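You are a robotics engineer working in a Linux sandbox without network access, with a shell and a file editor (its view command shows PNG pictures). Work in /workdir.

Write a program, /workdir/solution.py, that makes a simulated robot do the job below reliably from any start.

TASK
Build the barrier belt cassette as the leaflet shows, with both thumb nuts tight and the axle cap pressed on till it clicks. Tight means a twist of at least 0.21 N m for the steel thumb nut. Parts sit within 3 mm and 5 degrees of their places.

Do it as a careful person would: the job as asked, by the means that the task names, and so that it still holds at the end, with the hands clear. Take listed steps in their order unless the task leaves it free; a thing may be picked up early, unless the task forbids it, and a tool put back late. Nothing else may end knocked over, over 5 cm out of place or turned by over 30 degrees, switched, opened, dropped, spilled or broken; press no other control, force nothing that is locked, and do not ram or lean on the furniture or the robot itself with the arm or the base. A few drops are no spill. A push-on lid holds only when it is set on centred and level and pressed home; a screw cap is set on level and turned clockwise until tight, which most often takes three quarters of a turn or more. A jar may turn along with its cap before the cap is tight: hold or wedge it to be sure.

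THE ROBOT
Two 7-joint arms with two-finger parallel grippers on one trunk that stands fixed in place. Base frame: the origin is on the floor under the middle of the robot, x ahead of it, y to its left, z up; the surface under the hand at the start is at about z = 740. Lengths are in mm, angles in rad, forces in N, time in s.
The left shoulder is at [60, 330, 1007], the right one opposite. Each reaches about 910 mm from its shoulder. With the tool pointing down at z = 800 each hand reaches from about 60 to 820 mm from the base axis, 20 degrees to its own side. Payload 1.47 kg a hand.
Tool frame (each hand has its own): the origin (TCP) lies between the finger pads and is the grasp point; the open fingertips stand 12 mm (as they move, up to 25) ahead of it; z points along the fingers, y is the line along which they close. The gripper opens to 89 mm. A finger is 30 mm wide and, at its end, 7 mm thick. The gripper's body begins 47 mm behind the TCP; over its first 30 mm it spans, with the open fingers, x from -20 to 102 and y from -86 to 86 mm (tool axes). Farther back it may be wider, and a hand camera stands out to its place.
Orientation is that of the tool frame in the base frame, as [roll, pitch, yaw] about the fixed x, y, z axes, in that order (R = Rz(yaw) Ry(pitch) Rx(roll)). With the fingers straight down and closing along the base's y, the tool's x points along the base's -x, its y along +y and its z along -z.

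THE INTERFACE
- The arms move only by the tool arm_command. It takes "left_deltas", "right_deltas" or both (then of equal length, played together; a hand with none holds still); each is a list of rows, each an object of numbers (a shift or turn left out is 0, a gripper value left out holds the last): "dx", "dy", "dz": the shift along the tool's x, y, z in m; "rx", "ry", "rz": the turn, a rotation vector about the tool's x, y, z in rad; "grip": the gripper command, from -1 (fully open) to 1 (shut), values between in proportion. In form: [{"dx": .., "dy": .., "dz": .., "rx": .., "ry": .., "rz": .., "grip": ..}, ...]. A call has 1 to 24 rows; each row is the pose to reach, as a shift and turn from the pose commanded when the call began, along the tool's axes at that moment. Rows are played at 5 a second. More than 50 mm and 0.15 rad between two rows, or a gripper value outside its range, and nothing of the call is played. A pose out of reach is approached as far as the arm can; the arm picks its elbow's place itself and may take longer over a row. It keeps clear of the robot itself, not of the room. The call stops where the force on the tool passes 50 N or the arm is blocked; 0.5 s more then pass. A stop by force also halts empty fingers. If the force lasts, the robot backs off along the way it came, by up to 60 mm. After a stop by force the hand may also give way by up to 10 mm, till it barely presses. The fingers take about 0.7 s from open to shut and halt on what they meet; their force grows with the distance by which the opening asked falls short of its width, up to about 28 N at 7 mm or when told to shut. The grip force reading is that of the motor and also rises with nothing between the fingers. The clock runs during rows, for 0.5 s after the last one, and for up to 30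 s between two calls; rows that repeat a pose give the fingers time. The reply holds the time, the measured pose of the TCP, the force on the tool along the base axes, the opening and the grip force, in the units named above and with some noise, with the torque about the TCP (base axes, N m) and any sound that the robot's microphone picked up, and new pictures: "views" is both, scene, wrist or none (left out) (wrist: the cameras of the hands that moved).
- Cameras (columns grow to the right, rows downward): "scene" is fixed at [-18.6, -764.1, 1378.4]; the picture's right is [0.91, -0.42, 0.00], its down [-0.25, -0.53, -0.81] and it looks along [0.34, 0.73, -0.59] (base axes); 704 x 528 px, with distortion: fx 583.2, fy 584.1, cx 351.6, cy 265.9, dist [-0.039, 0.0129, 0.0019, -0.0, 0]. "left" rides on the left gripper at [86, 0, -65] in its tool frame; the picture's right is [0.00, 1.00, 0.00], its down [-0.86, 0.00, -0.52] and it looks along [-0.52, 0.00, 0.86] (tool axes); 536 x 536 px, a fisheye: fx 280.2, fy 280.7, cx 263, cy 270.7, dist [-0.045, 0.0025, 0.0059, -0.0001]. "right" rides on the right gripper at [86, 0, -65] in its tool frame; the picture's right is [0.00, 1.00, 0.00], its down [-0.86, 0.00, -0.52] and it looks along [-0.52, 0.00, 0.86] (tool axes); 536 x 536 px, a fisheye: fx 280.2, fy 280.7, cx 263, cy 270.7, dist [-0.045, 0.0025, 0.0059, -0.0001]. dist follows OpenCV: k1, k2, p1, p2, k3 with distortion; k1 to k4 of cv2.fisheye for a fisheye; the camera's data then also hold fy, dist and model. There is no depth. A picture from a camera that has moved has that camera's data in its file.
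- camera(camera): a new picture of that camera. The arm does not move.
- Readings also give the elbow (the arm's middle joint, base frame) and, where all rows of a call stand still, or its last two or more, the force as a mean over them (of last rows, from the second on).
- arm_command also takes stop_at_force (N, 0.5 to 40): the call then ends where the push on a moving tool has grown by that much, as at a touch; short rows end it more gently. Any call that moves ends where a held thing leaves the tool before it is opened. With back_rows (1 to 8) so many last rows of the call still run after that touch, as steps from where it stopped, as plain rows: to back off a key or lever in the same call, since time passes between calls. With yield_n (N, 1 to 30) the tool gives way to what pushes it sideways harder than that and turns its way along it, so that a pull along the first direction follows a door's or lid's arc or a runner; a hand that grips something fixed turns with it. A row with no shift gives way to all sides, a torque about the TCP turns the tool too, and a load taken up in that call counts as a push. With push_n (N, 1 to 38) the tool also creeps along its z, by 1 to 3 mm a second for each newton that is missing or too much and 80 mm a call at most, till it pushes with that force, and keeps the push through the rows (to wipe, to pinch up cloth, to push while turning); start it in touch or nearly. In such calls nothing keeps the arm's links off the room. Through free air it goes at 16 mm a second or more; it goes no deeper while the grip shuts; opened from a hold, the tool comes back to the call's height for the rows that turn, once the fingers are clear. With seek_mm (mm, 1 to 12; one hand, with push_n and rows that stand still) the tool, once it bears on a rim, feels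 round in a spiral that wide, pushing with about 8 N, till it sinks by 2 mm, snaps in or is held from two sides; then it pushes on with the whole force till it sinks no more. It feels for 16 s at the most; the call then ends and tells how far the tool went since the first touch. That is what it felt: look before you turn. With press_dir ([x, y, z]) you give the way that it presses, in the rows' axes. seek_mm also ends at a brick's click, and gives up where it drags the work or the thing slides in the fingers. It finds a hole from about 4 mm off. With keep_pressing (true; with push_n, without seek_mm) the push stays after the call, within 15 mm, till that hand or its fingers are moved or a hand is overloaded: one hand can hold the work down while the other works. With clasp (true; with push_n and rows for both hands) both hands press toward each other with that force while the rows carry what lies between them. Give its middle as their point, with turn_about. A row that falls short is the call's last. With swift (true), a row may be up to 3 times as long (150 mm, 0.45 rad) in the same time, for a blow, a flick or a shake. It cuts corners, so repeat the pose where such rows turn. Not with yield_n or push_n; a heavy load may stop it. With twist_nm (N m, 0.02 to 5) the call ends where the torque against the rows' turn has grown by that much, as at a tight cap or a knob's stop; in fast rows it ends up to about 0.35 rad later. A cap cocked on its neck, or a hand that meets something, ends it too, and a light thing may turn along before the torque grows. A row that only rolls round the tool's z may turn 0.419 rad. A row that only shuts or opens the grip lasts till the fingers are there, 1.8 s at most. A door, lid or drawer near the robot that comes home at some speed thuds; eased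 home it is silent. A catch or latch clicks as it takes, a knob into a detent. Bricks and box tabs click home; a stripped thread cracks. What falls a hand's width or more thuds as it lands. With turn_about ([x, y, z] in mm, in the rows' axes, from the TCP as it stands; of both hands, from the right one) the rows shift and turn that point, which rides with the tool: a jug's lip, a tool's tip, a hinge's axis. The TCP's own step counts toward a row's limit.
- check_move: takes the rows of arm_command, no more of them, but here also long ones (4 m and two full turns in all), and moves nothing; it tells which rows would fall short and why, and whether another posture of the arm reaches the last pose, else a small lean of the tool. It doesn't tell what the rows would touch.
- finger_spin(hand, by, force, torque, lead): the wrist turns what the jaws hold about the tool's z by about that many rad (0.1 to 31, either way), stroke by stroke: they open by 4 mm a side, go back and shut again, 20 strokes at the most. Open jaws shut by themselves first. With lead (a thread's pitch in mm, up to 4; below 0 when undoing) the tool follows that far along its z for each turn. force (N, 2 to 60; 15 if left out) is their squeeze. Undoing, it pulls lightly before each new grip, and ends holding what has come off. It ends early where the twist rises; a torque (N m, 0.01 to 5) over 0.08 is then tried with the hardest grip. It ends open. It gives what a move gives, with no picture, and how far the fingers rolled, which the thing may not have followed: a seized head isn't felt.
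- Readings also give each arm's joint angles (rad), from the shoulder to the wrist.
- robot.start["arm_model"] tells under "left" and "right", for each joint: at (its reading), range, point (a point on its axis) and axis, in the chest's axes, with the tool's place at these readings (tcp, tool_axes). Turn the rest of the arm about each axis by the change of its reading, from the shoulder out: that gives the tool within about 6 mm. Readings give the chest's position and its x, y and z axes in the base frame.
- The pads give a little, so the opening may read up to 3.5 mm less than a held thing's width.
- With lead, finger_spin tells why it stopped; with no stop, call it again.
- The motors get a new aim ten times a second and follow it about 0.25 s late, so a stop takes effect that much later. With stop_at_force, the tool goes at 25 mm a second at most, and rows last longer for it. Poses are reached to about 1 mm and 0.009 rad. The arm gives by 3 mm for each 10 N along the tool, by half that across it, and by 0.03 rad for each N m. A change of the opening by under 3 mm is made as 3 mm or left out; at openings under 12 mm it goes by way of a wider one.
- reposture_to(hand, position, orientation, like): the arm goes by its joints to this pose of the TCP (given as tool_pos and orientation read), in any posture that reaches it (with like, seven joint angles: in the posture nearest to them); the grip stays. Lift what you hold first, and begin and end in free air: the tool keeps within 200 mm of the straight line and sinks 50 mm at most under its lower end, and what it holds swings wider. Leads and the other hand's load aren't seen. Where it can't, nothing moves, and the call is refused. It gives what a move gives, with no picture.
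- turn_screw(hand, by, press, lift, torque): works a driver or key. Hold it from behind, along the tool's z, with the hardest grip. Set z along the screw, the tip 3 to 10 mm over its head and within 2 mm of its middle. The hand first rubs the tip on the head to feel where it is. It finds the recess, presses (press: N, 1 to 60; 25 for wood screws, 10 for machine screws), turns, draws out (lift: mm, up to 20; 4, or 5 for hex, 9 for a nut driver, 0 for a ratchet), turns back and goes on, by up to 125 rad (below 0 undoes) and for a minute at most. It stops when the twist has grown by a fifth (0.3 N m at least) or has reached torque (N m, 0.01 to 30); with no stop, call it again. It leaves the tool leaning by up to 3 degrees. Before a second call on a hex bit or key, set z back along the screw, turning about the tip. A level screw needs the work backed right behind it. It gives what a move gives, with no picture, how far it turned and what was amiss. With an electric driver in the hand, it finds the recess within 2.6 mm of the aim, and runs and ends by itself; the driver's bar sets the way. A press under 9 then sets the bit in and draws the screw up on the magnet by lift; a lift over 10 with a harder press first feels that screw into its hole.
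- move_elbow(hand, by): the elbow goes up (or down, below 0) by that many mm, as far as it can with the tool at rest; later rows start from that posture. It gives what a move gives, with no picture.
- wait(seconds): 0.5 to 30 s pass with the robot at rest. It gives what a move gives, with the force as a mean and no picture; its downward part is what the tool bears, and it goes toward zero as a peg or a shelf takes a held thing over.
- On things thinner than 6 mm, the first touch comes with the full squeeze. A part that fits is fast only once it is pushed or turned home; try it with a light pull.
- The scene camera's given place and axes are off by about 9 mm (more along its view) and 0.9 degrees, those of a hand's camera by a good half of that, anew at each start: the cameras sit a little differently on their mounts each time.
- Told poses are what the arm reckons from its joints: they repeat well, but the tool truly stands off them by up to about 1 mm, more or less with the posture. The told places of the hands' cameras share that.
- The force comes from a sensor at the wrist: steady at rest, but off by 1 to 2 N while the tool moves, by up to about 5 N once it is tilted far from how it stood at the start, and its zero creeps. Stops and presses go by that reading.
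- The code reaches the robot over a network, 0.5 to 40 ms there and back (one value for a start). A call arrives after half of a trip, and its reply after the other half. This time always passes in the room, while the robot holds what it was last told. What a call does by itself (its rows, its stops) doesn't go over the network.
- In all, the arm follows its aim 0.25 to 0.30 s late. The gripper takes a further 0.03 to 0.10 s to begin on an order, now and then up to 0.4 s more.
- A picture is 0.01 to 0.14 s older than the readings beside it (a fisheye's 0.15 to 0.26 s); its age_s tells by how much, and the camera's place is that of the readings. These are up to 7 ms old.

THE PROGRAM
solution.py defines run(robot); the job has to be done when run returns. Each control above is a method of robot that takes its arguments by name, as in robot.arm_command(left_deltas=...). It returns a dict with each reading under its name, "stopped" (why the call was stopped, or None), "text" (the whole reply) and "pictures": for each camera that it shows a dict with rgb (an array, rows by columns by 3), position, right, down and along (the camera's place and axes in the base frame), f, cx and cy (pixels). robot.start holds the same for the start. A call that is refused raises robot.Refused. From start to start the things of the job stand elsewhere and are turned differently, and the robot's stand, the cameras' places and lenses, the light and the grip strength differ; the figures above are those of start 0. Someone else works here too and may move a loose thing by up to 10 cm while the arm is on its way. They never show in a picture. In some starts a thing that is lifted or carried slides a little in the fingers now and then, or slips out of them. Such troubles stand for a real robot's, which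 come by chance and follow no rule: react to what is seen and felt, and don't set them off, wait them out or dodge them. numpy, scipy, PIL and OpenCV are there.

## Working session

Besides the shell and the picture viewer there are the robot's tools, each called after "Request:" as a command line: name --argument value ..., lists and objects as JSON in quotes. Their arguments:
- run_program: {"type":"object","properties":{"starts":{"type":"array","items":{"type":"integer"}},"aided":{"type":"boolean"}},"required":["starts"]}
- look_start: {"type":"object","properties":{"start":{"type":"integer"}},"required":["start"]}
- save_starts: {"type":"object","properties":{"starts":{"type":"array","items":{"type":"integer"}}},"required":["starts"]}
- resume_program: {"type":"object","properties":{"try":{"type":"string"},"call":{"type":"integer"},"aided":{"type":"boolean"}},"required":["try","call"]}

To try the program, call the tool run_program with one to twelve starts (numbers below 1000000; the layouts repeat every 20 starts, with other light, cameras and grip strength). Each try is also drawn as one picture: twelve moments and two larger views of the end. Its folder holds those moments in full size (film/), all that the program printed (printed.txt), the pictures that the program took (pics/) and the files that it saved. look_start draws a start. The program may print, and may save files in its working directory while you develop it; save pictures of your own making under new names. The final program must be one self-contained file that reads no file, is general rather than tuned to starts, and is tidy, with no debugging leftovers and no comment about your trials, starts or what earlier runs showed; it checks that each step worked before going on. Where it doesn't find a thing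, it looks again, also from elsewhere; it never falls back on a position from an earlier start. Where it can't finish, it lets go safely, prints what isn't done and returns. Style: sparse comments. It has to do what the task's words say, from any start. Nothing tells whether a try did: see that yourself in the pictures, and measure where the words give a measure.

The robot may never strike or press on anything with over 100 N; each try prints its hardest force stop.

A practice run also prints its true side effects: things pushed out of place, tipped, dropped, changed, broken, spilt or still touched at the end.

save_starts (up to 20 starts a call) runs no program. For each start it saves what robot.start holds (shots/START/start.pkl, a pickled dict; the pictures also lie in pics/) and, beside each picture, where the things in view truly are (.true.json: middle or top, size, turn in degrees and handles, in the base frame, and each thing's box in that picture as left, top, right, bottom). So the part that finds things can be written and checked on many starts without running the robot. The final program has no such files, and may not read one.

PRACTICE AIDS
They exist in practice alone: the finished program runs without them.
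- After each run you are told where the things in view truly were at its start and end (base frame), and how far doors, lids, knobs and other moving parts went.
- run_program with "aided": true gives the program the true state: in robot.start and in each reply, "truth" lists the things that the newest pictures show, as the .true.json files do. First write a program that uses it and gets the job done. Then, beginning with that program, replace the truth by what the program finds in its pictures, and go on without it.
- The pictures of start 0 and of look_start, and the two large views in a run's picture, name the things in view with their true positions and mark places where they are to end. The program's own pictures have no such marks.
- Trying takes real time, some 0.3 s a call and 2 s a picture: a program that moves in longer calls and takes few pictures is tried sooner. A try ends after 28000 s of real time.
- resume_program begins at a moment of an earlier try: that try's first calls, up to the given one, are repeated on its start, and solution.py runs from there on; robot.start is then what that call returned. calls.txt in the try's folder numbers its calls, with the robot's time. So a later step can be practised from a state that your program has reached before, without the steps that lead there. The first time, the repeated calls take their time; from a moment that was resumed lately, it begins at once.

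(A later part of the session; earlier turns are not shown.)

```bash
cd /workdir && sed -n 1,700p solution.py
```

```text
"""Builds the barrier belt cassette in the order of its leaflet.

Lengths are in mm and heights count from the table top. Poses are 4 x 4 matrices.
"""
from collections import namedtuple
from dataclasses import dataclass, field
from functools import cached_property
from itertools import product

import cv2
import numpy as np
from scipy import ndimage
from scipy.spatial import cKDTree
from scipy.spatial.transform import Rotation

TABLE_Z = 740.0
FULL_GAP = 88.8
TURN = 2 * np.pi
deg = np.radians


class Failed(Exception):
    """A step did not work."""


# Poses

def shift(x=0.0, y=0.0, z=0.0):
    pose = np.eye(4)
    pose[:3, 3] = x, y, z
    return pose


def spin(x=0.0, y=0.0, z=0.0):
    pose = np.eye(4)
    pose[:3, :3] = cv2.Rodrigues(np.array([x, y, z], float))[0]
    return pose


def nudge(six):
    return shift(*six[:3]) @ spin(*six[3:6])


def six_of(pose):
    return np.r_[pose[:3, 3], Rotation.from_matrix(pose[:3, :3]).as_rotvec()]


def inverse(pose):
    return np.linalg.inv(pose)


def carry(pose, points):
    return np.asarray(points, float) @ pose[:3, :3].T + pose[:3, 3]


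def flat(x, y, yaw=0.0, z=0.0):
    return shift(x, y, z) @ spin(z=yaw)


def yaw_of(pose):
    return np.arctan2(-pose[0, 1], pose[1, 1])


def apart(a, b):
    return float(np.hypot(*(a[:2, 3] - b[:2, 3])))


def ranges(points, spot):
    """How far points are from a spot, seen from above."""
    return np.hypot(points[..., 0] - spot[0], points[..., 1] - spot[1])


def raised(pose, by):
    return shift(z=by) @ pose


def at_height(pose, z):
    return raised(pose, z - pose[2, 3])


DOWN = spin(y=np.pi)


def upright(tool, z):
    return flat(*tool[:2, 3], yaw_of(tool), z) @ DOWN


def righting(up):
    """The least turn that makes a direction point up."""
    axis = np.cross(up, (0, 0, 1))
    axis = axis / np.linalg.norm(axis) if axis.any() else np.array([0, 1, 0])
    return spin(*axis * np.arccos(np.clip(up[2], -1, 1)))


def camera_over(x, y, yaw, height):
    """The upright tool pose that puts the hand camera above a point."""
    return flat(x, y, yaw, height - 65) @ DOWN @ shift(x=-86)


def tip_reach(gap):
    """How far the fingertips stand ahead of the TCP."""
    return np.sqrt(55 ** 2 - (gap / 2 - 9) ** 2) - 30


# Shapes

Solid = namedtuple('Solid', 'x y low high half_x half_y round')


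def post(radius, high, low=0.0, x=0.0, y=0.0):
    return Solid(x, y, low, high, radius, radius, True)


def block(half_x, half_y, high, low=0.0, x=0.0, y=0.0):
    return Solid(x, y, low, high, half_x, half_y, False)


def ring(radius, z, count=16, x=0.0, y=0.0):
    """Edge points round a level circle, as rows of place and direction."""
    angle = (np.arange(count) + 0.5) * TURN / count
    cos, sin = np.cos(angle), np.sin(angle)
    return np.c_[x + radius * cos, y + radius * sin, np.full(count, z), -sin, cos, np.zeros(count)]


def line(start, end, count):
    start, way = np.array(start, float), np.subtract(end, start)
    share = (np.arange(count)[:, None] + 1) / (count + 1)
    return np.c_[start + share * way, np.tile(way / np.linalg.norm(way), (count, 1))]


def frame(half_x, half_y, z, count_x, count_y, x=0.0, y=0.0):
    corners = [(x + a * half_x, y + b * half_y, z) for a, b in ((-1, -1), (1, -1), (1, 1), (-1, 1), (-1, -1))]
    return np.vstack([line(corners[i], corners[i + 1], (count_x, count_y)[i % 2]) for i in range(4)])


def move_edges(pose, edges):
    return np.c_[carry(pose, edges[:, :3]), edges[:, 3:] @ pose[:3, :3].T]


@dataclass
class Shape:
    """A thing in its own frame: its bulk, its edges, its round flanks, and the colours on and around it."""
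    solids: list
    rims: list
    flanks: list = field(default_factory=list)
    spots: list = field(default_factory=list)
    ground: list = field(default_factory=list)

    def __add__(self, other):
        return Shape(self.solids + other.solids, self.rims + other.rims, self.flanks + other.flanks,
                     self.spots + other.spots, self.ground + other.ground)

    def moved(self, pose):
        """Its bulk and edges after a shift and quarter turns about z."""
        def move(solid):
            x, y, low = carry(pose, (solid.x, solid.y, solid.low))
            halves = np.abs(pose[:2, :2]) @ (solid.half_x, solid.half_y)
            return Solid(x, y, low, solid.high + pose[2, 3], *halves, solid.round)
        return Shape([move(solid) for solid in self.solids], [move_edges(pose, rim) for rim in self.rims],
                     [move(solid) for solid in self.flanks])

    @property
    def height(self):
        return max(solid.high for solid in self.solids)

    def skin(self, pitch):
        """Points on its sides and tops."""
        points = []
        for x, y, low, high, half_x, half_y, is_round in self.solids:
            for scale, bottom in ((1, low), (0.5, high), (0, high)):
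                a, b = scale * half_x + 0.01, scale * half_y + 0.01
                for z in np.linspace(high, bottom, int(np.ceil((high - bottom) / pitch)) + 1):
                    points.append(ring(a, z, 4 * int(2 * a / pitch) + 4, x, y) if is_round else
                                  frame(a, b, z, int(2.5 * a / pitch) + 1, int(2.5 * b / pitch) + 1, x, y))
        return np.vstack(points)[:, :3]

    @cached_property
    def cloud(self):
        return self.skin(8)

    def edges(self, eye):
        edges = list(self.rims)
        for solid in self.flanks:
            x, y = eye[0] - solid.x, eye[1] - solid.y
            spread = np.arccos(min(1, solid.half_x / np.hypot(x, y)))
            for angle in np.arctan2(y, x) + np.array([-spread, spread]):
                at = solid.x + solid.half_x * np.cos(angle), solid.y + solid.half_x * np.sin(angle)
                edges.append(line((*at, solid.low), (*at, solid.high), int((solid.high - solid.low) / 11) + 2))
        return np.vstack(edges)


class Outlined(Shape):
    """A shape whose faces look too much alike to show the edges between them."""

    def edges(self, eye):
        edges = super().edges(eye)
        rays = edges[:, :3] - eye
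        aside = np.cross(edges[:, 3:], rays)
        aside *= 0.6 / np.linalg.norm(aside, axis=1, keepdims=True)
        inner = np.all([blocked(edges[:, :3] + rays + side * aside, eye, self.solids, 0) for side in (-1, 1)], 0)
        return edges[~inner]


def blocked(points, eye, solids, margin=-0.15):
    """Which points the solids hide from the eye."""
    rays = eye - points
    rays = np.where(np.abs(rays) < 1e-6, 1e-6, rays)
    hidden = np.zeros(len(points), bool)
    for solid in solids:
        low = np.array([solid.x - solid.half_x, solid.y - solid.half_y, solid.low]) - margin
        high = np.array([solid.x + solid.half_x, solid.y + solid.half_y, solid.high]) + margin
        a, b = (low - points) / rays, (high - points) / rays
        enter, leave = np.minimum(a, b).max(1).clip(0), np.maximum(a, b).min(1).clip(None, 1)
        if solid.round:
            offset, level = points[:, :2] - (solid.x, solid.y), rays[:, :2]
            nearest = np.clip(-(offset * level).sum(1) / (level ** 2).sum(1), enter, np.maximum(enter, leave))
            leave[np.linalg.norm(offset + nearest[:, None] * level, axis=1) > solid.half_x + margin] = -1
        hidden |= leave > enter
    return hidden


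def gripper(gap):
    """The hand as boxes in the tool frame; the last two are the camera and its stalk."""
    tip, half = tip_reach(gap), gap / 2
    boxes = [block(24, 50.5, -47, -62, x=4), block(26, 50.5, -62, -80, x=3), block(29, 50.5, -80, -100, x=2),
             block(38, 50, -100, -260), block(12, 14, -82, -120, x=-42)]
    for side in (-1, 1):
        boxes += [block(15, 3.5, tip, tip - 42, y=side * (half + 3.5)),
                  block(8, 3, tip - 7, tip - 42, y=side * (half + 10)),
                  block(14, 8, tip - 42, tip - 54, y=side * (half + 11)),
                  block(7, 10, tip - 46, tip - 60, y=side * (half + 24)),
                  block(7, 19, tip - 60, tip - 96, y=side * (min(half, 34) + 33))]
    return boxes + [block(17, 14, -60, -100, x=88), block(22, 6, -85, -125, x=52)]


def hand_corners(gap):
    return np.array([corner for x, y, low, high, half_x, half_y, _ in gripper(gap)
                     for corner in product((x - half_x, x + half_x), (y - half_y, y + half_y), (low, high))])


def depth_in(solids, points):
    """How deep each point lies in the solids; below zero, how far it is from them."""
    depth = np.full(len(points), -50.0)
    for x, y, low, high, half_x, half_y, is_round in solids:
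        out = np.abs(points - (x, y, (low + high) / 2))
        if is_round:
            out[:, :2] = np.hypot(out[:, 0], out[:, 1])[:, None] * (1, 0)
        out -= half_x, half_y, (high - low) / 2
        depth = np.maximum(depth, -np.linalg.norm(out.clip(0), axis=1) - out.max(1).clip(None, 0))
    return depth


def clearance(tool, gap, points):
    """How far the hand at a pose stays from points; below zero if it meets them."""
    local = carry(inverse(tool), points)
    return -depth_in(gripper(gap), local[np.hypot(local[:, 0] - 20, local[:, 1]) < 130]).max(initial=-50)


def disc(radius, bore, height, colour):
    shape = Shape([post(radius, height)], [ring(radius, height, 12 + 4 * int(radius / 4))],
                  spots=[(colour, ring(0.6 * radius + 0.3 * bore, height, 8))],
                  ground=[('table', ring(radius + 9, height, 12))])
    return shape + Shape([], [ring(bore, height, 12)], spots=[('dark', ring(1, height, 3))]) if bore else shape


def tube(radius, height, colour):
    return Shape([post(radius, height)], [ring(radius, height), ring(4.45, height, 12)], [post(radius, height)],
                 [(colour, ring(0.5 * radius + 2.3, height, 8)), ('dark', ring(2, height, 4))])


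def slab(half_x, half_y, height, counts, foot, spots, ground, style=Shape):
    """A box that stands sunk up to the height of its foot."""
    corners = [(a * half_x, b * half_y) for a in (-1, 1) for b in (-1, 1)]
    rims = [frame(half_x, half_y, height, *counts), frame(half_x, half_y, foot, counts[0], 0 if foot else counts[1])]
    rims += [line((*at, foot), (*at, height), int(height / 15) + 2) for at in corners]
    return style([block(half_x, half_y, height)], rims, spots=spots, ground=ground)


def barrel(radius, high, low=0.0, bore=0.0, ends=None):
    rims = [ring(radius, z, 12 + 4 * int(radius / 4)) for z in (low, high)]
    rims += [ring(bore, z, 10) for z in (ends or (low, high)) if bore]
    return Shape([post(radius, high, low)], rims, [post(radius, high, low)])


def brick(half_x, half_y, height, counts):
    shape = slab(half_x, half_y, height, counts, 0, [], [], Outlined)
    shape.rims += [line((x, y, 0), (x, y, height), 3) for x in (-half_x, half_x) for y in (-half_y, half_y)]
    return shape


PLATE = 12.0
CORNERS = [(49, 49), (-49, -49), (49, -49), (-49, 49)]
STUDS = CORNERS[2:]
PINS = [(11, -51), (-11, -51)]
SLOTS = [flat(-52.3, 0, np.pi / 2), flat(0, 52.3), flat(52.3, 0, np.pi / 2)]
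AXLE_TOP, ROD_TOP, STUD_TOP, PIN_TOP, SLOT_TOP, POCKET_TOP = 138.0, 114.0, 126.0, 96.0, 24.0, 15.0
STAND_TOP = 26.0


def base_shape():
    rods = [(0, 0, AXLE_TOP)] + [(x, y, STUD_TOP if (x, y) in STUDS else ROD_TOP) for x, y in CORNERS]
    shape = Shape([block(59, 59, PLATE - 1)], [frame(59, 59, PLATE - 1, 16, 16)],
                  spots=[('grey', frame(38, 38, PLATE, 3, 3))], ground=[('table', frame(70, 70, 0, 3, 3))])
    for x, y, top in rods + [(x, y, PIN_TOP) for x, y in PINS]:
        shape += Shape([post(4, top - 2, PLATE, x, y)], [ring(2.9 if top == STUD_TOP else 2.2, top, 8, x, y)],
                       [post(3.9, top - 14, PLATE, x, y)])
    for slot in SLOTS:
        shape += Shape([block(40, 4.2, SLOT_TOP)], [frame(37.3, 2.45, SLOT_TOP, 8, 1)]).moved(slot)
        shape.spots.append(('dark', move_edges(slot, line((-37, 0, SLOT_TOP), (37, 0, SLOT_TOP), 6))))
    return shape + Shape([], [frame(7.6, 11.6, POCKET_TOP - 0.5, 2, 4, x) for x in (-25, 25)])


SHAPES = {
    'base': base_shape(),
    'pad': slab(5.7, 9.8, 13.5, (5, 9), 0, [('brown', frame(4, 8, 13, 1, 3)), ('brown', frame(3, 7, 4, 1, 3))],
                [('table', ring(22, 7, 12))], Outlined),
    'bush': disc(11.9, 4.4, 14, 'grey'),
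    'drum': disc(26.7, 4.7, 13.5, 'yellow'),
    'spool': disc(26.9, 4.3, 50.3, 'red') + Shape([], [ring(11.4, 50.3), ring(9, 50.3)],
                                                  spots=[('red', ring(22, 2, 8))]),
    'nut': disc(14.5, 4.1, 16.6, 'grey'),
    'cap': disc(10.8, 0, 15, 'red') + Shape([post(8.3, 17)], [ring(10.8, 0, 20)], spots=[('red', ring(7, 2, 8))]),
    'roller': tube(8.3, 88, 'yellow'),
    'pillar': tube(7.7, 93.5, 'grey'),
    'panel': slab(36.7, 1.9, 92, (12, 5), 12, [('dark', line((-41, 0, z), (41, 0, z), 9)) for z in (91, 55, 20)],
                  [('brown', frame(30, 14, 0, 4, 0))]),
    'lid': Shape([block(60, 60, 6), post(15.7, 20)],
                 [frame(60, 60, 6, 12, 12), ring(15.7, 20), ring(4.85, 20, 12)]
                 + [ring(4.9, 6, 8, x, y) for x, y in CORNERS],
                 spots=[('blue', frame(45, 45, 6, 3, 3))], ground=[('table', frame(70, 70, 0, 3, 3))]),
}
FEET = {'panel': frame(36.7, 1.9, 0, 0, 7), 'roller': ring(8.3, 0, 24), 'pillar': ring(7.7, 0, 24)}
HELD_SHAPES = {**SHAPES, **{kind: SHAPES[kind] + Shape([], [foot]) for kind, foot in FEET.items()}}

# The parts as they look from any side; the first solid is the one to grip.
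WHOLE_SHAPES = {
    'pad': brick(5.7, 9.8, 13.5, (4, 6)),
    'bush': barrel(11.9, 14, bore=4.4),
    'drum': barrel(26.8, 13.5, bore=4.7),
    'spool': barrel(27.3, 50.3, bore=11.4),
    'nut': barrel(14.5, 16.6, 6, 4.1, (0, 16.6)) + Shape([post(8, 6)], [ring(8, 0, 10)], [post(8, 6)]),
    'cap': barrel(10.6, 14.5, bore=4.2, ends=(0,)) + Shape([post(8.3, 17, 14.5)], [ring(8.3, 17, 12)]),
    'roller': barrel(8.3, 88, bore=4.45),
    'pillar': barrel(7.7, 93.5, bore=4.45),
    'panel': brick(36.7, 1.9, 92, (9, 0)),
    'lid': Shape(SHAPES['lid'].solids[::-1], SHAPES['lid'].rims),
}


# Vision

TEAL = np.float32([113, 150, 152])
MID_TABLE = np.array(list(product(range(280, 570, 10), range(-450, 310, 10), [0])), float)


def ramp(value, zero, one):
    return np.clip((value - zero) / (one - zero), 0, 1)


def sample(image, pixels):
    rows = pixels.reshape(len(pixels), -1, 2).astype(np.float32)
    values = cv2.remap(image, rows, None, cv2.INTER_LINEAR)
    return values.reshape(pixels.shape[:-1] + image.shape[2:])


class View:
    """One picture of a hand camera."""

    def __init__(self, picture, arm):
        self.arm, self.hand, self.gap = arm, arm.pose, arm.gap
        self.told = shift(*np.subtract(picture['position'], (0, 0, TABLE_Z)))
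        axes = np.array([picture['right'], picture['down'], picture['along']], float).T
        self.told[:3, :3] = Rotation.from_matrix(axes).as_matrix()
        self.focal = np.array([picture['f'], picture['fy']])
        self.centre = np.array([picture['cx'], picture['cy']])
        self.lens = np.r_[picture['dist'][::-1], 1]
< truncated lines 377-403 >
...amp(cool, 0.15, 0.28),
            'dark': ramp(light, -0.1, -0.5),
        }

    def pixels(self, seen):
        """Projects points given in the camera's frame."""
        off = np.hypot(seen[..., 0], seen[..., 1]) + 1e-9
        angle = np.arctan2(off, seen[..., 2])
        return seen[..., :2] * (angle * np.polyval(self.lens, angle ** 2) / off)[..., None] * self.focal + self.centre

    def project(self, points):
        return self.pixels(carry(inverse(self.eye), points))

    def inside(self, pixels):
        size = self.image.shape[0]
        off = pixels - size / 2
        return (np.abs(off).max(-1) < size / 2 - 5) & (np.linalg.norm(off, axis=-1) < 0.53 * size)

    def shows(self, points, things=()):
        """Which points are in the picture and hidden neither by the hand nor by the (shape, pose) things."""
        eye = self.eye[:3, 3]
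        shown = self.inside(self.project(points))
        for solids, pose, margin in [(gripper(self.gap)[:-2], self.hand, 0.8)] + [
                (shape.solids, pose, -0.15) for shape, pose in things]:
            local = inverse(pose)
            shown &= ~blocked(carry(local, points), carry(local, eye), solids, margin)
        return shown

    def nearest_edges(self, seen, width):
        """For model edges in the camera's frame: the picture's edge next to each, its normal, and if there is one."""
        at = self.pixels(seen[:, :3])
        along = self.pixels(seen[:, :3] + 0.1 * seen[:, 3:]) - at
        along /= np.linalg.norm(along, axis=1, keepdims=True) + 1e-9
        across = along[:, ::-1] * (-1, 1)
        offsets = np.arange(-width - 1.5, width + 1.51, 0.25)
        lanes = at[:, None] + offsets[:, None] * across[:, None]
        profile = sum(sample(self.image, lanes + step * along[:, None]) for step in (-1, 0, 1)) / 3
        slope = np.linalg.norm(profile[:, 6:] - profile[:, :-6], axis=2)
        before, middle, after = slope[:, :-2], slope[:, 1:-1], slope[:, 2:]
        offsets = offsets[4:-4]
        merit = ((middle >= before) & (middle > after)) * middle * np.exp(-0.5 * (offsets / width) ** 2)
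        best = np.arange(len(at)), merit.argmax(1)
        bend = np.minimum(before[best] - 2 * middle[best] + after[best], -1e-6)
        offset = offsets[best[1]] + 0.125 * np.clip((before[best] - after[best]) / bend, -2, 2)
        return at + offset[:, None] * across, across, merit.max(1) > 11


Sighting = namedtuple('Sighting', 'view shape place others', defaults=[()])


def fit(sightings, spread, widths=(4, 2.5, 1.5, 1.5), start=None):
    """Fits values, with the given spread about zero, so that each sighting's shape at place(values) lies on
    the picture's edges. Returns them and, for each sighting, the share of its edges that were found."""
    spread = np.array(spread, float)
    values = np.zeros(len(spread)) if start is None else np.array(start, float)
    for width in widths:
        pairs = []
        for view, shape, place, others in sightings:
            pose = place(values)
            edges = shape.edges(carry(inverse(pose), view.eye[:3, 3]))
            edges = edges[view.shows(carry(pose, edges[:, :3]), [(shape, pose), *others])]
            if len(edges) < 6:
                return values, np.zeros(len(sightings))
            lens = inverse(view.eye)
            pairs.append((view, place, lens, edges[:, :3], *view.nearest_edges(move_edges(lens @ pose, edges), width)))

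        def misses(trial):
            return [((view.pixels(carry(lens @ place(trial), points)) - target) * across).sum(1)
                    for view, place, lens, points, target, across, _ in pairs]

        found = np.concatenate([pair[-1] for pair in pairs])
        miss = np.concatenate(misses(values))
        slopes = np.array([np.concatenate(misses(values + step)) - miss for step in np.diag(spread * 0.01)]).T / 0.01
        change = np.zeros(len(values))
        for scale in np.geomspace(width, max(0.35, width / 6), 6):
            weight = found / (1 + ((miss + slopes @ change) / scale) ** 2) / max(0.6, width / 3) ** 2
            change = -np.linalg.solve(slopes.T @ (weight[:, None] * slopes) + np.eye(len(values)),
                                      slopes.T @ (weight * miss) + values / spread)
        values = values + change * spread
    return values, np.array([np.mean(pair[-1] & (np.abs(miss) < 0.9)) for pair, miss in zip(pairs, misses(values))])


def refine(view, shape, pose, others=(), spread=(5, 5, 0.1, 0.5), widths=(4, 2.5, 1.5, 1.5)):
    """Fits x, y, yaw and height of a standing thing."""
    def place(values):
        return pose @ flat(*values)
    values, support = fit([Sighting(view, shape, place, others)], spread, widths)
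    return place(values), support[0]


def colour_match(view, shape, pose, others=()):
    """The worst share of a group of the shape's spots that have their colour."""
    shares = [1.0]
    for groups, hiding, unseen in ((shape.spots, others, 0.0), (shape.ground, [(shape, pose), *others], 1.0)):
        for colour, spots in groups:
            points = carry(pose, spots[:, :3])
            points = points[view.shows(points, hiding)]
            enough = len(points) >= len(spots) / 3
            shares.append(sample(view.colours[colour], view.project(points)).mean() if enough else unseen)
    return min(shares)


def candidates(view, shape, around, reach, yaws, step=2.0, count=4):
    """The likeliest poses of a standing shape within reach of a pose, by edge directions and colours."""
    edges = np.vstack(shape.rims)
    edges = edges[np.abs(edges[:, 5]) < 0.5][::len(edges) // 130 + 1]
    spots = shape.spots + shape.ground
    probes = [(None, edges, 1)] + [(colour, points, 1 / len(spots)) for colour, points in spots]
    inner = int(reach / step)
    border = int(max(np.hypot(*points[:, :2].T).max() for _, points, _ in probes) / step) + 2
    axis = np.arange(-inner - border, inner + border + 1) * step
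    grid = np.stack(np.meshgrid(axis, axis, [0], indexing='ij'), -1)[:, :, 0] + around[:3, 3]
    planes, layers = {}, {}

    def layer(z, channel):
        if z not in planes:
            pixels = view.project(grid + (0, 0, z))
            scale = step * view.focal[0] / max(view.eye[2, 3] - around[2, 3] - z, 50)
            image = np.log(sample(cv2.GaussianBlur(view.image, (0, 0), 0.4 * scale), pixels) + 20)
            dx, dy = np.gradient(image, axis=(0, 1))
            tensor = np.dstack([(dx * dx - dy * dy).sum(2), 2 * (dx * dy).sum(2)])
            tensor *= (view.inside(pixels) / ((dx * dx + dy * dy).sum(2) + 0.012))[..., None]
            planes[z] = pixels, cv2.GaussianBlur(tensor, (0, 0), 0.6)
        if (z, channel) not in layers:
            pixels, tensor = planes[z]
            layers[z, channel] = (sample(view.colours[channel], pixels) if channel in view.colours else
                                  tensor @ np.float32([-np.cos(channel * TURN / 12), -np.sin(channel * TURN / 12)]))
        return layers[z, channel]

    scores = np.zeros((len(yaws), 2 * inner + 1, 2 * inner + 1), np.float32)
    for score, yaw in zip(scores, yaws):
        for colour, part, weight in probes:
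            total = np.zeros_like(score)
            for x, y, z, tx, ty, _ in move_edges(spin(z=yaw), part):
                i, j = border + round(x / step), border + round(y / step)
                channel = colour or round(np.arctan2(ty, tx) * 12 / np.pi) % 12
                total += layer(round(z), channel)[i:i + len(score), j:j + len(score)]
            score += total * (weight / len(part))
    best, found = scores.max(0), []
    for _ in range(count):
        i, j = np.unravel_index(best.argmax(), best.shape)
        x, y, z = grid[border + i, border + j]
        found.append((flat(x, y, yaws[scores[:, i, j].argmax()], z), best[i, j]))
        cv2.circle(best, (int(j), int(i)), int(16 / step), -1, -1)
    return found


def best_quarter(views, shape, pose):
    """Settles which way round a nearly square thing stands."""
    turns = [pose @ spin(z=quarter * TURN / 4) for quarter in range(4)]
    return max(turns, key=lambda turned: sum(refine(view, shape, turned, widths=(1.5,))[1] for view in views))


def calibrate(views, far_views, shape, around):
    """Finds how the camera sits on its mount from views of one thing. Returns the thing's pose and support."""
    arm = views[0].arm
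    poses = [candidates(view, shape, around, 36, np.arange(120) * TURN / 120, count=1)[0][0] for view in views]
    poses = [refine(view, shape, pose, spread=(5, 5, 0.05, 10), widths=(5, 4, 3, 2))[0]
             for view, pose in zip(views, poses)]
    terms = np.vstack([np.c_[np.eye(3)[:, :2], -view.told[:3, :3]] for view in views])
    x, y, *offset = np.linalg.lstsq(terms, np.concatenate([pose[:3, 3] for pose in poses]), rcond=None)[0]
    arm.mount = shift(*offset)
    pose = best_quarter(views, shape, flat(x, y, yaw_of(poses[0])))

    def placer(eye):
        return lambda values: eye @ inverse(nudge(values)) @ inverse(eye) @ pose @ flat(*values[6:])

    for used in (views, views + [view for view in far_views if apart(view.eye, pose) < 330]):
        values, support = fit([Sighting(view, shape, placer(view.eye)) for view in used],
                              (3, 3, 3, 0.01, 0.01, 0.01, 3, 3, 0.05), (3, 2, 1.5, 1.5))
        arm.mount, pose = arm.mount @ nudge(values), pose @ flat(*values[6:])
    return pose, support[:len(views)].min()


# Arms

UPPER_ARM, FOREARM, WRIST_OFFSET, HAND = 297.7, 351.2, 76.0, 247.0
SHOULDER_Z, SHORTEST, LONGEST = 267.0, 134.0, 640.0
ELBOW_IN = np.array([-1.2, 0, 1, 0, 0.7, 0, 0])


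class Arm:
    def __init__(self, robot, side, readings):
        self.robot, self.side, self.readings = robot, side, readings
        self.sign = 1 if side == 'left' else -1
        self.shoulder = np.array([60.0, 330.0 * self.sign])
        self.mount, self.gain, self.aside, self.wall = np.eye(4), None, 380.0, 450.0
        self.resync()

    def read(self, name):
        return np.array(self.readings[f'{self.side}_{name}'], float)

    @property
    def pose(self):
        pose = shift(*self.read('tool_pos') - (0, 0, TABLE_Z))
        pose[:3, :3] = Rotation.from_euler('xyz', self.read('orientation')).as_matrix()
        return pose

    @property
    def time(self):
        return self.readings['time_s']

    @property
    def gap(self):
        return float(self.read('finger_gap'))

    @property
    def force(self):
        """The force on the tool along its own axes."""
        return self.read('contact_force') @ self.pose[:3, :3]

    @property
    def torque(self):
        return self.read('torque') @ self.pose[:3, :3]

    def call(self, name, **arguments):
        try:
            reply = getattr(self.robot, name)(**arguments)
        except self.robot.Refused as refusal:
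            raise Failed(f'the robot refused {name}') from refusal
        self.readings.update(reply)
        return reply

    def resync(self):
        self.aim, self.samples = self.pose, 1

    def look(self):
        self.play([self.aim])
        picture = self.call('camera', camera=self.side)['pictures'][self.side]
        return View(picture, self)

    def reach(self, pose):
        """How far out from the shoulder the wrist stands."""
        return float(np.hypot(*(carry(pose, (0, 0, -HAND))[:2] - self.shoulder)))

    def span(self, pose):
        """How far the arm has to stretch."""
        x, y, z = carry(inverse(pose), (*self.shoulder, SHOULDER_Z))
        return np.hypot(np.hypot(x, y) - WRIST_OFFSET, z + HAND)

    def in_reach(self, pose):
        """The pose, with the tool leaning outward if the arm is too short for it."""
        axis = np.array([np.sin(self.bearing(pose)), -np.cos(self.bearing(pose)), 0]) @ pose[:3, :3]
        leaning = (pose @ spin(*axis * lean) for lean in deg(np.arange(45)))
        return next((tried for tried in leaning if self.span(tried) < LONGEST), pose)

    def bearing(self, pose):
        x, y = pose[:2, 3] - self.shoulder
        return np.arctan2(y, x)

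    def roll(self, pose):
        """The wrist's turn, counted from its dead zone where the camera faces the shoulder."""
        return (yaw_of(pose) - self.bearing(pose)) % TURN

    def posture(self, pose):
        """Joint angles for an upright tool at a pose, with the elbow straight over the line to it."""
        out, up = self.reach(pose) - WRIST_OFFSET, carry(pose, (0, 0, -HAND))[2] - SHOULDER_Z
        span = np.clip(np.hypot(out, up), 100, UPPER_ARM + FOREARM - 1)
        lift, bend = (np.arccos((UPPER_ARM ** 2 + a ** 2 - b ** 2) / (2 * UPPER_ARM * a))
                      for a, b in ((span, FOREARM), (FOREARM, span)))
        lean, fold = np.arctan2(out, up) - lift - 0.177, np.pi - bend + 0.399
        turn, wrist = -self.sign * self.bearing(pose), self.sign * (self.roll(pose) - np.pi)
        return [turn, lean, 0, fold, 0, np.pi - lean - fold, wrist]

    def elbow_room(self, pose):
        """How far the elbow keeps from a wall at the table's side. It swings out wide if the arm folds tight."""
        turn, lean, *_ = self.posture(at_height(pose, 210))
        out = 250 if self.span(pose) < SHORTEST else -UPPER_ARM * np.sin(lean) * np.sin(turn) * (lean < 0)
        return self.wall - 75 - abs(self.shoulder[1]) - out

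    def can_reach(self, pose):
        return self.span(pose) < LONGEST - 10 and (self.span(pose) > SHORTEST or self.elbow_room(pose) > 0)

    def strain(self, pose):
        """How awkward a place is: too far, too near, close to the other arm, or with the elbow out at a wall."""
        reach, to_other = self.reach(pose), np.hypot(*(pose[:2, 3] - self.shoulder * (1, -1)))
        return (0.3 * max(0, reach - 620, 240 - reach) + max(0, 185 - reach) + max(0, 300 - to_other)
                + max(0, -self.elbow_room(pose)))

    def awkwardness(self, tool):
        """The strain of a tool pose, with the wrist's turn and the tool's lean counted in."""
        margin, lean = np.degrees(np.pi - abs(self.roll(tool) - np.pi)), np.hypot(*tool[:2, 2])
        outward = tool[:2, 2] @ (np.cos(self.bearing(tool)), np.sin(self.bearing(tool)))
        twist = 0.2 * max(0, (100 if self.reach(tool) < 260 or lean > 0.3 else 60) - margin) + 2 * max(0, 12 - margin)
        return self.strain(tool) + twist + 60 * max(0, outward - 0.35) + 10 * max(0, self.span(tool) + 10 - LONGEST)

    def rolled(self, pose, roll):
        """The pose, turned about the upright to a roll."""
        return shift(*pose[:3, 3]) @ spin(z=roll - self.roll(pose)) @ shift(*-pose[:3, 3]) @ pose

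    def play(self, poses, gap=None, **options):
        """Plays poses as rows. Returns whether the arm got to the last one."""
        for first in range(0, len(poses), 24):
            part, rows = poses[first:first + 24], []
            for pose in part:
                six = six_of(inverse(self.aim) @ pose) / (1000, 1000, 1000, 1, 1, 1)
                rows.append(dict(zip(('dx', 'dy', 'dz', 'rx', 'ry', 'rz'), map(float, six))))
                if gap is not None:
```

```bash
cd /workdir && sed -n 700,1130p solution.py
```

```text
                if gap is not None:
                    rows[-1]['grip'] = float(np.clip(1 - 2 * gap / FULL_GAP, -1, 1))
            reply = self.call('arm_command', **{f'{self.side}_deltas': rows}, **options)
            miss = six_of(inverse(part[-1]) @ self.pose)
            if reply['stopped'] or 'now the measured one' in reply['text']:
                self.resync()
            else:
                self.aim = part[-1]
                if np.linalg.norm(self.read('contact_force')) < 3:
                    self.samples = min(self.samples + 1, 6)
                    self.aim = self.aim @ nudge(miss / self.samples)
            if reply['stopped'] or np.linalg.norm(miss[:3]) > 6 or np.linalg.norm(miss[3:]) > 0.06:
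                return False
        return True

    def path(self, start, goal, step=36.0):
        """A line that bows away from the shoulder and whose turn keeps out of the wrist's dead zone."""
        turn = self.roll(goal) + self.bearing(goal) - self.roll(start) - self.bearing(start)
        direct = (turn + np.pi) % TURN - np.pi
        turn = direct if abs(direct) < 0.2 else turn
        rest = six_of(inverse(spin(z=turn) @ start) @ goal)[3:]
        way = goal[:3, 3] - start[:3, 3]
        radii = [np.hypot(*(pose[:2, 3] - self.shoulder)) for pose in (start, goal)]
        length = max(np.linalg.norm(way), max(radii) * abs(self.bearing(goal) - self.bearing(start)))
        count = int(np.ceil(max(1, length / step, (abs(turn) + np.linalg.norm(rest)) / 0.13)))
        poses = []
        for share in np.arange(1, count + 1) / count:
            poses.append(spin(z=turn * share) @ start @ spin(*rest * share))
            poses[-1][:3, 3] = start[:3, 3] + way * share
            out = poses[-1][:2, 3] - self.shoulder
            poses[-1][:2, 3] += out * max(0, min(450, np.interp(share, (0, 1), radii)) / np.hypot(*out) - 1)
        return poses

    def go(self, *goals, step=36.0, gap=None, **options):
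        poses = [self.aim]
        for goal in goals:
            poses += self.path(poses[-1], self.in_reach(goal), step)
        return self.play(poses[1:] + poses[-1:], gap, **options)

    def set_gap(self, gap):
        self.play([self.aim] * 2, gap)

    def rise(self, height):
        if self.aim[2, 3] < height - 5:
            self.go(at_height(self.aim, height))

    def swing(self, goal):
        """Goes by the joints into the plain elbow-up posture, with the elbow tucked in near a wall."""
        goal = self.in_reach(goal)
        joints = self.posture(goal) + ELBOW_IN * np.clip((40 - self.elbow_room(goal)) / 130, 0, 0.7)
        try:
            self.call('reposture_to', hand=self.side, position=(goal[:3, 3] + (0, 0, TABLE_Z)).tolist(),
                      orientation=Rotation.from_matrix(goal[:3, :3]).as_euler('xyz').tolist(), like=joints.tolist())
        except Failed:
            return self.go(goal)
        self.resync()
        return np.linalg.norm(self.pose[:3, 3] - goal[:3, 3]) < 5

    def park(self):
        return self.swing(flat(390, self.aside * self.sign, np.pi, 400) @ DOWN)


# The parts and their places

Hold = namedtuple('Hold', 'tool width')


def grasp(width, tip, turn=0, tilt=0, roll=0, off=0):
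    """The tool's pose on a part, with the fingertips at a height over the part's foot. Angles in degrees."""
    lean = spin(x=deg(roll)) @ spin(y=deg(tilt))
    return Hold(flat(0, 0, deg(turn), tip) @ DOWN @ lean @ shift(-off, 0, -tip_reach(width)), width)


Kind = namedtuple('Kind', 'turns foot merit holds')
ROUND = 24
KINDS = {
    'pad': Kind(2, 0, 0.6, [grasp(20, 5), grasp(12, 5, 90)]),
    'bush': Kind(ROUND, 0, 1.35, [grasp(23.8, 2)]),
    'drum': Kind(ROUND, 0, 0.8, [grasp(54, 2)]),
    'roller': Kind(ROUND, 12, 0.9, [grasp(16.6, 64)]),
    'spool': Kind(ROUND, 0, 0.6, [grasp(55.5, 35)]),
    'pillar': Kind(ROUND, 12, 0.9, [grasp(15.6, 64)]),
    'panel': Kind(2, 12, 0.5, [grasp(4, 71)]),
    'lid': Kind(4, 0, 0.8, [grasp(31.4, 7.5, turn) for turn in (0, 30, 60)]),
    'nut': Kind(ROUND, 0, 1.2, [grasp(29, 3)]),
    'cap': Kind(ROUND, 0, 0.8, [grasp(22, 2)]),
}

Step = namedtuple('Step', 'kind seat entry hold', defaults=[None])
STEPS = [
    # The hand only fits between the rods if it takes a pad across its corners.
    Step('pad', shift(25, 0, PLATE), POCKET_TOP, grasp(23.3, 9.5, 32, 11, 2.4, -1)),
    Step('pad', shift(-25, 0, PLATE), POCKET_TOP, grasp(23.3, 10, 147, 9.45, -2.4, -0.3)),
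    Step('bush', shift(z=PLATE), AXLE_TOP),
    Step('drum', shift(z=26), AXLE_TOP),
    *(Step('roller', shift(*at, PLATE), PIN_TOP) for at in PINS),
    Step('spool', shift(z=39.5), AXLE_TOP),
    Step('bush', shift(z=89.5), AXLE_TOP),
    *(Step('pillar', shift(*at, PLATE), STUD_TOP if at in STUDS else ROD_TOP) for at in CORNERS),
    *(Step('panel', raised(slot, PLATE), SLOT_TOP) for slot in SLOTS),
    Step('lid', shift(z=105.5), AXLE_TOP - 1),
    *(Step('nut', shift(*at, 111.5), STUD_TOP) for at in STUDS),
    Step('cap', shift(z=125.5), AXLE_TOP),
]


@dataclass(eq=False)
class Thing:
    kind: str
    pose: np.ndarray
    merit: float = 0.0

    @property
    def shape(self):
        return SHAPES[self.kind]

    @property
    def cloud(self):
        return carry(self.pose, WHOLE_SHAPES[self.kind].cloud)

    @property
    def ready(self):
        """Whether it stands as the parts do at the start."""
        levels = (0, PLATE) if self.kind in ('roller', 'pillar') else (KINDS[self.kind].foot,)
        return self.pose[2, 2] > 0.999 and any(abs(self.pose[2, 3] - level) < 1 for level in levels)


def sight(view, kind, around, reach, others=(), count=6):
    """The parts of a kind that a view seems to show, the surest first; a merit over 1 is a find."""
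    shape, (turns, _, merit, _) = SHAPES[kind], KINDS[kind]
    yaws = [0] if turns == ROUND else np.arange(0, TURN / turns, deg(15 if kind == 'pad' else 5))
    things = []
    for pose, score in candidates(view, shape, around, reach, yaws, count=count):
        pose, support = refine(view, shape, pose, others, (3, 3, 0.1 if turns < ROUND else 1e-4, 0.3), (2.5, 1.5))
        score *= support * colour_match(view, shape, pose, others) / merit
        things.append(Thing(kind, at_height(pose, around[2, 3]), score))
    return sorted(things, key=lambda thing: -thing.merit)


def overlap(a, b):
    """Whether two sightings claim the same room."""
    return any(ranges(one.cloud, other.pose[:2, 3]).min() < 14 for one, other in ((a, b), (b, a)))


CELLS = np.stack(np.meshgrid(np.arange(100.0, 900, 10), np.arange(-800.0, 700, 10), indexing='ij'), -1)


def carve(views):
    """Points on whatever stands on or beside the table, which is all room through which no view saw the table,
    and which cells of the table are clear."""
    grid = np.pad(CELLS, ((0, 0), (0, 0), (0, 1)))[:, :, None] + np.outer(np.arange(0, 260, 20), (0, 0, 1))
    free, teal = np.zeros(grid.shape[:3], bool), np.zeros(grid.shape[:2], bool)
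    for view in views:
        ground = np.maximum(view.colours['table'], view.colours['brown']) > 0.5
        ground, pixels = ndimage.binary_opening(ground, iterations=2).astype(np.float32), view.project(grid)
        free |= sample(ground, pixels) > 0.5
        teal |= sample(ground * view.colours['table'], pixels[:, :, 0]) > 0.5
    patches = ndimage.label(ndimage.binary_opening(teal, iterations=3))[0]
    top = cv2.convexHull(cv2.findNonZero(np.uint8(patches == np.bincount(patches[patches > 0]).argmax())))
    clear = free[:, :, 0] & (cv2.fillConvexPoly(np.zeros(teal.shape, np.uint8), top, 1) > 0)
    before_table = (np.cumsum(clear, axis=0) == 0) & clear.any(0)
    solid = (np.cumsum(free, axis=2) == 0) & ~before_table[..., None]
    return grid[solid & ~ndimage.binary_erosion(solid, border_value=1)], clear


def stands_under(things):
    """The peg board and the panel stand, as (shape, pose), from the parts on them."""
    stands = []
    for kinds, board, holder in ((('roller', 'pillar'), block(80, 55, PLATE), post(3.5, 32)),
                                 (('panel',), block(75, 48, PLATE), block(43, 7, STAND_TOP))):
        poses = [thing.pose for thing in things if thing.kind in kinds]
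        if len(poses) > 1:
            places = np.array([pose[:2, 3] for pose in poses])
            x, y = np.linalg.svd(places - places.mean(0))[2][0]
            stands.append((Shape([board], []), flat(*places.mean(0), np.arctan2(y, x))))
            stands += [(Shape([holder], []), at_height(pose, 0)) for pose in poses]
    return stands


class Bench:
    """What is known about the table: the loose parts, the cassette so far, and the rest."""

    def __init__(self):
        self.things, self.stands, self.clutter, self.table = [], [], np.zeros((0, 3)), None
        self.base, self.built, self.todo = None, SHAPES['base'], list(STEPS)

    def register(self, views):
        """Takes in the parts that views show."""
        seen = []
        for view, kind in product(views, KINDS):
            middle = shift(*view.eye[:2, 3] - 50 * view.hand[:2, 0], KINDS[kind].foot)
            seen += [thing for thing in sight(view, kind, middle, 230) if thing.merit > 0.8]
        for thing in sorted(seen, key=lambda thing: -thing.merit):
            if self.lacks(thing.kind) and apart(thing.pose, self.base) > 65 and not any(
                    overlap(thing, other) for other in self.things):
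                self.things.append(thing)
        self.stands = stands_under(self.things)

    def stock(self, kind):
        return [thing for thing in self.things if thing.kind == kind]

    def at_hand(self, kind):
        return [thing for thing in self.stock(kind) if thing.ready]

    def lacks(self, kind):
        return len(self.stock(kind)) < sum(step.kind == kind for step in self.todo)

    def forget(self, *things):
        self.things = [other for other in self.things if other not in things]

    def map_clutter(self, views):
        points, clear = carve(views)
        known = cKDTree(np.vstack([carry(self.base, self.built.cloud)] + [thing.cloud for thing in self.things])[:, :2])
        self.clutter = points[known.query(points[:, :2])[0] > 24]
        self.table = clear | (known.query(CELLS)[0] <= 24)

    def known(self, but=None):
        """All that is known by its shape, as (shape, pose)."""
        loose = [(thing.shape, thing.pose) for thing in self.things if thing is not but]
        return loose + [(self.built, self.base)] + self.stands

    def obstacles(self, but):
        return np.vstack([carry(pose, shape.cloud) for shape, pose in self.known(but)] + [self.clutter])

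    def free_spots(self, thing):
        """Places on the table with their room to spare round a part; room toward an edge counts half."""
        spots = CELLS[::2, ::2].reshape(-1, 2)
        to_edge = 10 * ndimage.distance_transform_edt(np.pad(self.table, 1))[1:-1:2, 1:-1:2].ravel()
        radius = np.hypot(*thing.shape.cloud[:, :2].T).max()
        room = np.minimum((to_edge - radius) / 2, cKDTree(self.obstacles(thing)[:, :2]).query(spots)[0] - radius)
        return spots[room > 15], room[room > 15]

    def free_slots(self, thing):
        """The poses that a panel can take in the stand."""
        slots = [raised(pose, PLATE) for shape, pose in self.stands if shape.height == STAND_TOP]
        taken = [other.pose for other in self.things if other is not thing]
        slots = [slot for slot in slots if all(apart(slot, pose) > 20 for pose in taken)]
        return [slot @ spin(z=turn) for slot in slots for turn in (0, np.pi)]

    def around(self, thing):
        """The things near one, as (shape, pose)."""
        return [(shape, pose) for shape, pose in self.known(thing) if shape.rims and apart(pose, thing.pose) < 220]

    def room(self, tool, gaps, others):
        """A rating of the room that the hand has at a pose."""
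        points = np.vstack([np.zeros((0, 3))] + [carry(pose, shape.cloud) for shape, pose in others])
        return (2 * min(12, *(clearance(tool, gap, points) for gap in gaps))
                + min(20, clearance(tool, max(gaps), self.clutter)))

    def follow(self, thing, view):
        """Corrects a part's pose from a view. Returns whether it is still about where it was."""
        others, turns = self.around(thing), KINDS[thing.kind].turns
        near = sight(view, thing.kind, thing.pose, 24, others, 2)[0].pose
        turn = (yaw_of(near) - yaw_of(thing.pose) + np.pi / turns) % (TURN / turns) - np.pi / turns
        starts = thing.pose, shift(*near[:3, 3]) @ spin(z=yaw_of(thing.pose) + turn * (turns < ROUND))
        spread = 3, 3, 0.05 if turns < ROUND else 1e-4, 0.3
        fits = [refine(view, thing.shape, start, others, spread) for start in starts]
        pose, support = max(fits, key=lambda found: found[1])
        colour = colour_match(view, thing.shape, pose, others)
        if support < 0.45 or colour < 0.3:
            return False
        thing.pose = at_height(pose, thing.pose[2, 3])
        return True

    def follow_base(self, view, others=()):
        """Corrects the base's pose from a view. Returns whether it was seen."""
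        pose, support = refine(view, self.built, self.base, others, (3, 3, 0.03, 0.6))
        if support < 0.5:
            yaws = yaw_of(self.base) + deg(np.arange(-44, 45, 4))
            pose = candidates(view, self.built, self.base, 120, yaws, count=1)[0][0]
            pose, support = refine(view, self.built, pose, others, (3, 3, 0.05, 0.6))
        if support < 0.5:
            return False
        bare = Shape(self.built.solids, SHAPES['base'].rims, SHAPES['base'].flanks)
        self.base = refine(view, bare, pose, others, (1, 1, 0.01, 0.3), (1.5, 1.5))[0]
        return True

    def follow_seat(self, view, seat, others):
        """Corrects the base's pose from close by, so that it is right at one seat whatever the camera's tilt."""
        def place(values):
            return self.base @ seat @ nudge(values) @ inverse(seat)
        values, support = fit([Sighting(view, self.built, place, others)], (1.5, 1.5, 1, 0.006, 0.006, 0.01))
        if support[0] > 0.5:
            self.base = place(values * (1, 1, 1, 0, 0, 1))

    def follow_held(self, view, kind, held):
        """A part's pose in the fingers, from a view. It can slide and turn between them, but not leave their middle."""
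        pivot = shift(z=tip_reach(view.gap) - 5)

        def moved(values):
            return pivot @ nudge(values) @ inverse(pivot) @ held

        cassette = [(self.built, self.base)]
        sightings = [Sighting(view, HELD_SHAPES[kind], lambda values: view.hand @ moved(values), cassette)]
        twist = {'pad': 0.01, 'lid': 0.03}.get(kind, 0.003)
        sink = {'panel': 2, 'pillar': 0.7, 'roller': 0.7, 'spool': 0.7}.get(kind, 0.1)
        values, support = fit(sightings, (1.2, 0.5, sink, 0.003, 0.005, twist), (5, 4, 2.5, 1.5, 1.5))
        if support[0] < 0.75 and kind != 'cap':
            slides = np.arange(0, min(30, SHAPES[kind].height / 2), 4)
            twists = np.linspace(-0.3, 0.3, 7) if kind in ('pad', 'lid') else [0]
            if KINDS[kind].turns == ROUND:
                shifts, spread = [0], (1, 0.5, 15, 0.003, 0.005, twist)
            else:
                shifts = -4, 0, 4
                spread = (3, 0.5, 3, 0.05, 0.1, 0.15) if kind == 'pad' else (3, 0.5, 15, 0.003, 0.02, 5 * twist)
            slid, share = max((fit(sightings, spread, start=(x, 0, z, 0, 0, turn))
                               for x, z, turn in product(shifts, slides, twists)), key=lambda found: found[1][0])
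            values = slid if share[0] > support[0] + 0.15 else values
        if kind != 'pad':
            return moved(values * (1, 1, 1, 0, 1, kind == 'lid'))
        # Between the rods the hand has no room to make up for a pad's tilt, and little for its turn.
        if np.linalg.norm(values[3:]) > 0.1:
            raise Failed('it has turned in the fingers')
        change = inverse(held) @ moved(values)
        return held @ flat(*change[:2, 3], yaw_of(change), change[2, 3])

    def seated(self, step, view):
        shape = SHAPES[step.kind]
        seat, others = self.base @ step.seat, [(self.built, self.base)]
        pose, support = refine(view, shape, seat, others, (0.6, 0.6, 0.03, 2))
        colour = colour_match(view, Shape([], [], spots=shape.spots[:1]), pose, others)
        least = {'pad': 0.88, 'panel': 0.97}.get(step.kind, 0.4)
        return support > 0.4 and colour > least and abs(pose[2, 3] - seat[2, 3]) < 4

    def tick_off(self, step):
        self.built += SHAPES[step.kind].moved(step.seat)
        self.todo = [other for other in self.todo if other is not step]


# Finding a part that may lie anywhere and anyhow

VOXEL = 3.0
ONE_WAY_UP = ('nut', 'cap', 'lid')


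def middle_of(shape):
    return np.array([0, 0, shape.height / 2])


def core_of(shape):
    """Points a little inside a shape, counted from its middle."""
    points = shape.cloud - middle_of(shape)
    points = points[np.random.default_rng(0).choice(len(points), 60)]
    return points * (1 - 2 / np.maximum(np.abs(points).max(0), 3))


def flipped(shape, pose):
    return pose @ shift(z=shape.height) @ DOWN


def levelled(shape, pose):
    """The pose of a round part, turned on its own axis till its y is level."""
    return pose @ spin(z=np.arctan2(pose[2, 1], pose[2, 0])) if shape.flanks else pose


def lowest(shape, pose):
    return carry(pose, shape.cloud)[:, 2].min()


def outline_mask(view, things):
    mask = np.zeros(view.image.shape[:2], np.uint8)
    for solids, pose in things:
        for solid in solids:
            pixels = view.project(carry(pose, Shape([solid], []).cloud))
            cv2.fillConvexPoly(mask, cv2.convexHull(pixels.round().astype(np.int32)), 1)
    return cv2.dilate(mask, np.ones((5, 5))) > 0


def evidence(view, colour, size, others):
    """How strongly each pixel speaks for a stray thing of a colour and size."""
    match = view.colours[colour].astype(np.float32)
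    wide = cv2.morphologyEx(np.uint8(match > 0.5), cv2.MORPH_OPEN, np.ones((int(1.4 * size),) * 2))
    alike = [(shape.solids, pose) for shape, pose in others if any(name == colour for name, _ in shape.spots)]
    match[outline_mask(view, alike) | (cv2.dilate(wide, np.ones((7, 7))) > 0)] *= 0.5
    match = np.maximum(match, 0.3 * outline_mask(view, [(shape.solids, pose) for shape, pose in others]))
    match[outline_mask(view, [(gripper(view.gap)[5:-2], view.hand)])] = 0.5
    return cv2.GaussianBlur(match, (0, 0), 1)


def stands_out(view, shape, pose, colour):
    """The share of the pixels round a part that lack its colour."""
    mask = np.uint8(outline_mask(view, [(shape.solids, pose)]))
    halo = cv2.dilate(mask, np.ones((11, 11))) > mask
    return 1 - np.mean(view.colours[colour][halo]) if halo.any() else 0


def guesses(views, kind, centre, reach, others, table):
    """Poses that put a part where all views show its colour."""
    shape, colour = WHOLE_SHAPES[kind], SHAPES[kind].spots[0][0]
    core, corner = core_of(shape), np.r_[centre[:2, 3] - reach, -2 * VOXEL]
    axes = [np.arange(0, span, VOXEL) for span in (2 * reach, 2 * reach, 170)]
    grid = np.stack(np.meshgrid(*axes, indexing='ij'), -1) + corner
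    size = np.median(np.ptp(shape.cloud, axis=0))
    volume = np.mean([sample(evidence(view, colour, size, others), view.project(grid)) for view in views], 0) ** 2
    volume[cKDTree(CELLS[table]).query(grid[:, :, 0, :2])[0] > 7.5] = 0
    likely, length = np.nonzero(volume > 0.05), 2.4 * np.linalg.norm(core, axis=1).max()
    depth = np.max([depth_in(other.solids, carry(inverse(pose), grid[likely])) for other, pose in others], 0)
    volume[likely] *= (depth < 2) & (np.minimum(-depth, grid[likely][:, 2]) < length)

    def score(places, turns):
        points = places[:, None] + core @ turns.as_matrix().transpose(0, 2, 1)
        inside = ndimage.map_coordinates(volume, ((points - corner) / VOXEL).T, order=1)
        return inside.mean(0) - 0.001 * points[:, :, 2].min(1)

    random, count = np.random.default_rng(0), 1500
    weight = volume.ravel().astype(float) ** 3 + 1e-12
    places = grid.reshape(-1, 3)[random.choice(len(weight), count, p=weight / weight.sum())]
    turns = (Rotation.from_rotvec(np.outer(random.uniform(0, TURN, count), (0, 0, 1)))
             * Rotation.create_group('O')[random.integers(0, 24, count)])
    best = score(places, turns)
    for scale in np.geomspace(1, 0.1, 80):
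        tried = places + random.normal(0, 8 * scale, (count, 3))
        turned = Rotation.from_rotvec(random.normal(0, scale * np.array([0.15, 0.15, 0.4]), (count, 3))) * turns
        scores = score(tried, turned)
        better = scores > best + 0.002
        places[better], best[better] = tried[better], scores[better]
        turns = Rotation.from_quat(np.where(better[:, None], turned.as_quat(), turns.as_quat()))
    chosen = []
    for index in np.argsort(-best):
        if len(chosen) < 72 and np.sum(np.linalg.norm(places[chosen] - places[index], axis=1) < 30) < 12:
            chosen.append(index)
    return [nudge(np.r_[places[index], turns[int(index)].as_rotvec()]) @ shift(*-middle_of(shape)) for index in chosen]


def settle(views, kind, pose, others, widths=(6, 4, 2.5, 1.5, 1.5), square=False):
    """Fits a part in all six ways to several views; or square, as it would rest on a level top."""
    shape, colour = WHOLE_SHAPES[kind], SHAPES[kind].spots[0][0]
    middle, core = shift(*carry(pose, middle_of(shape))), core_of(shape) + middle_of(shape)
    others = [(other, at) for other, at in others if apart(at, pose) < 200]
    hiding = [(other, at) for other, at in others if other.rims]
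    views = [view for view in views if view.shows(carry(pose, core), hiding).mean() > 0.5]
```

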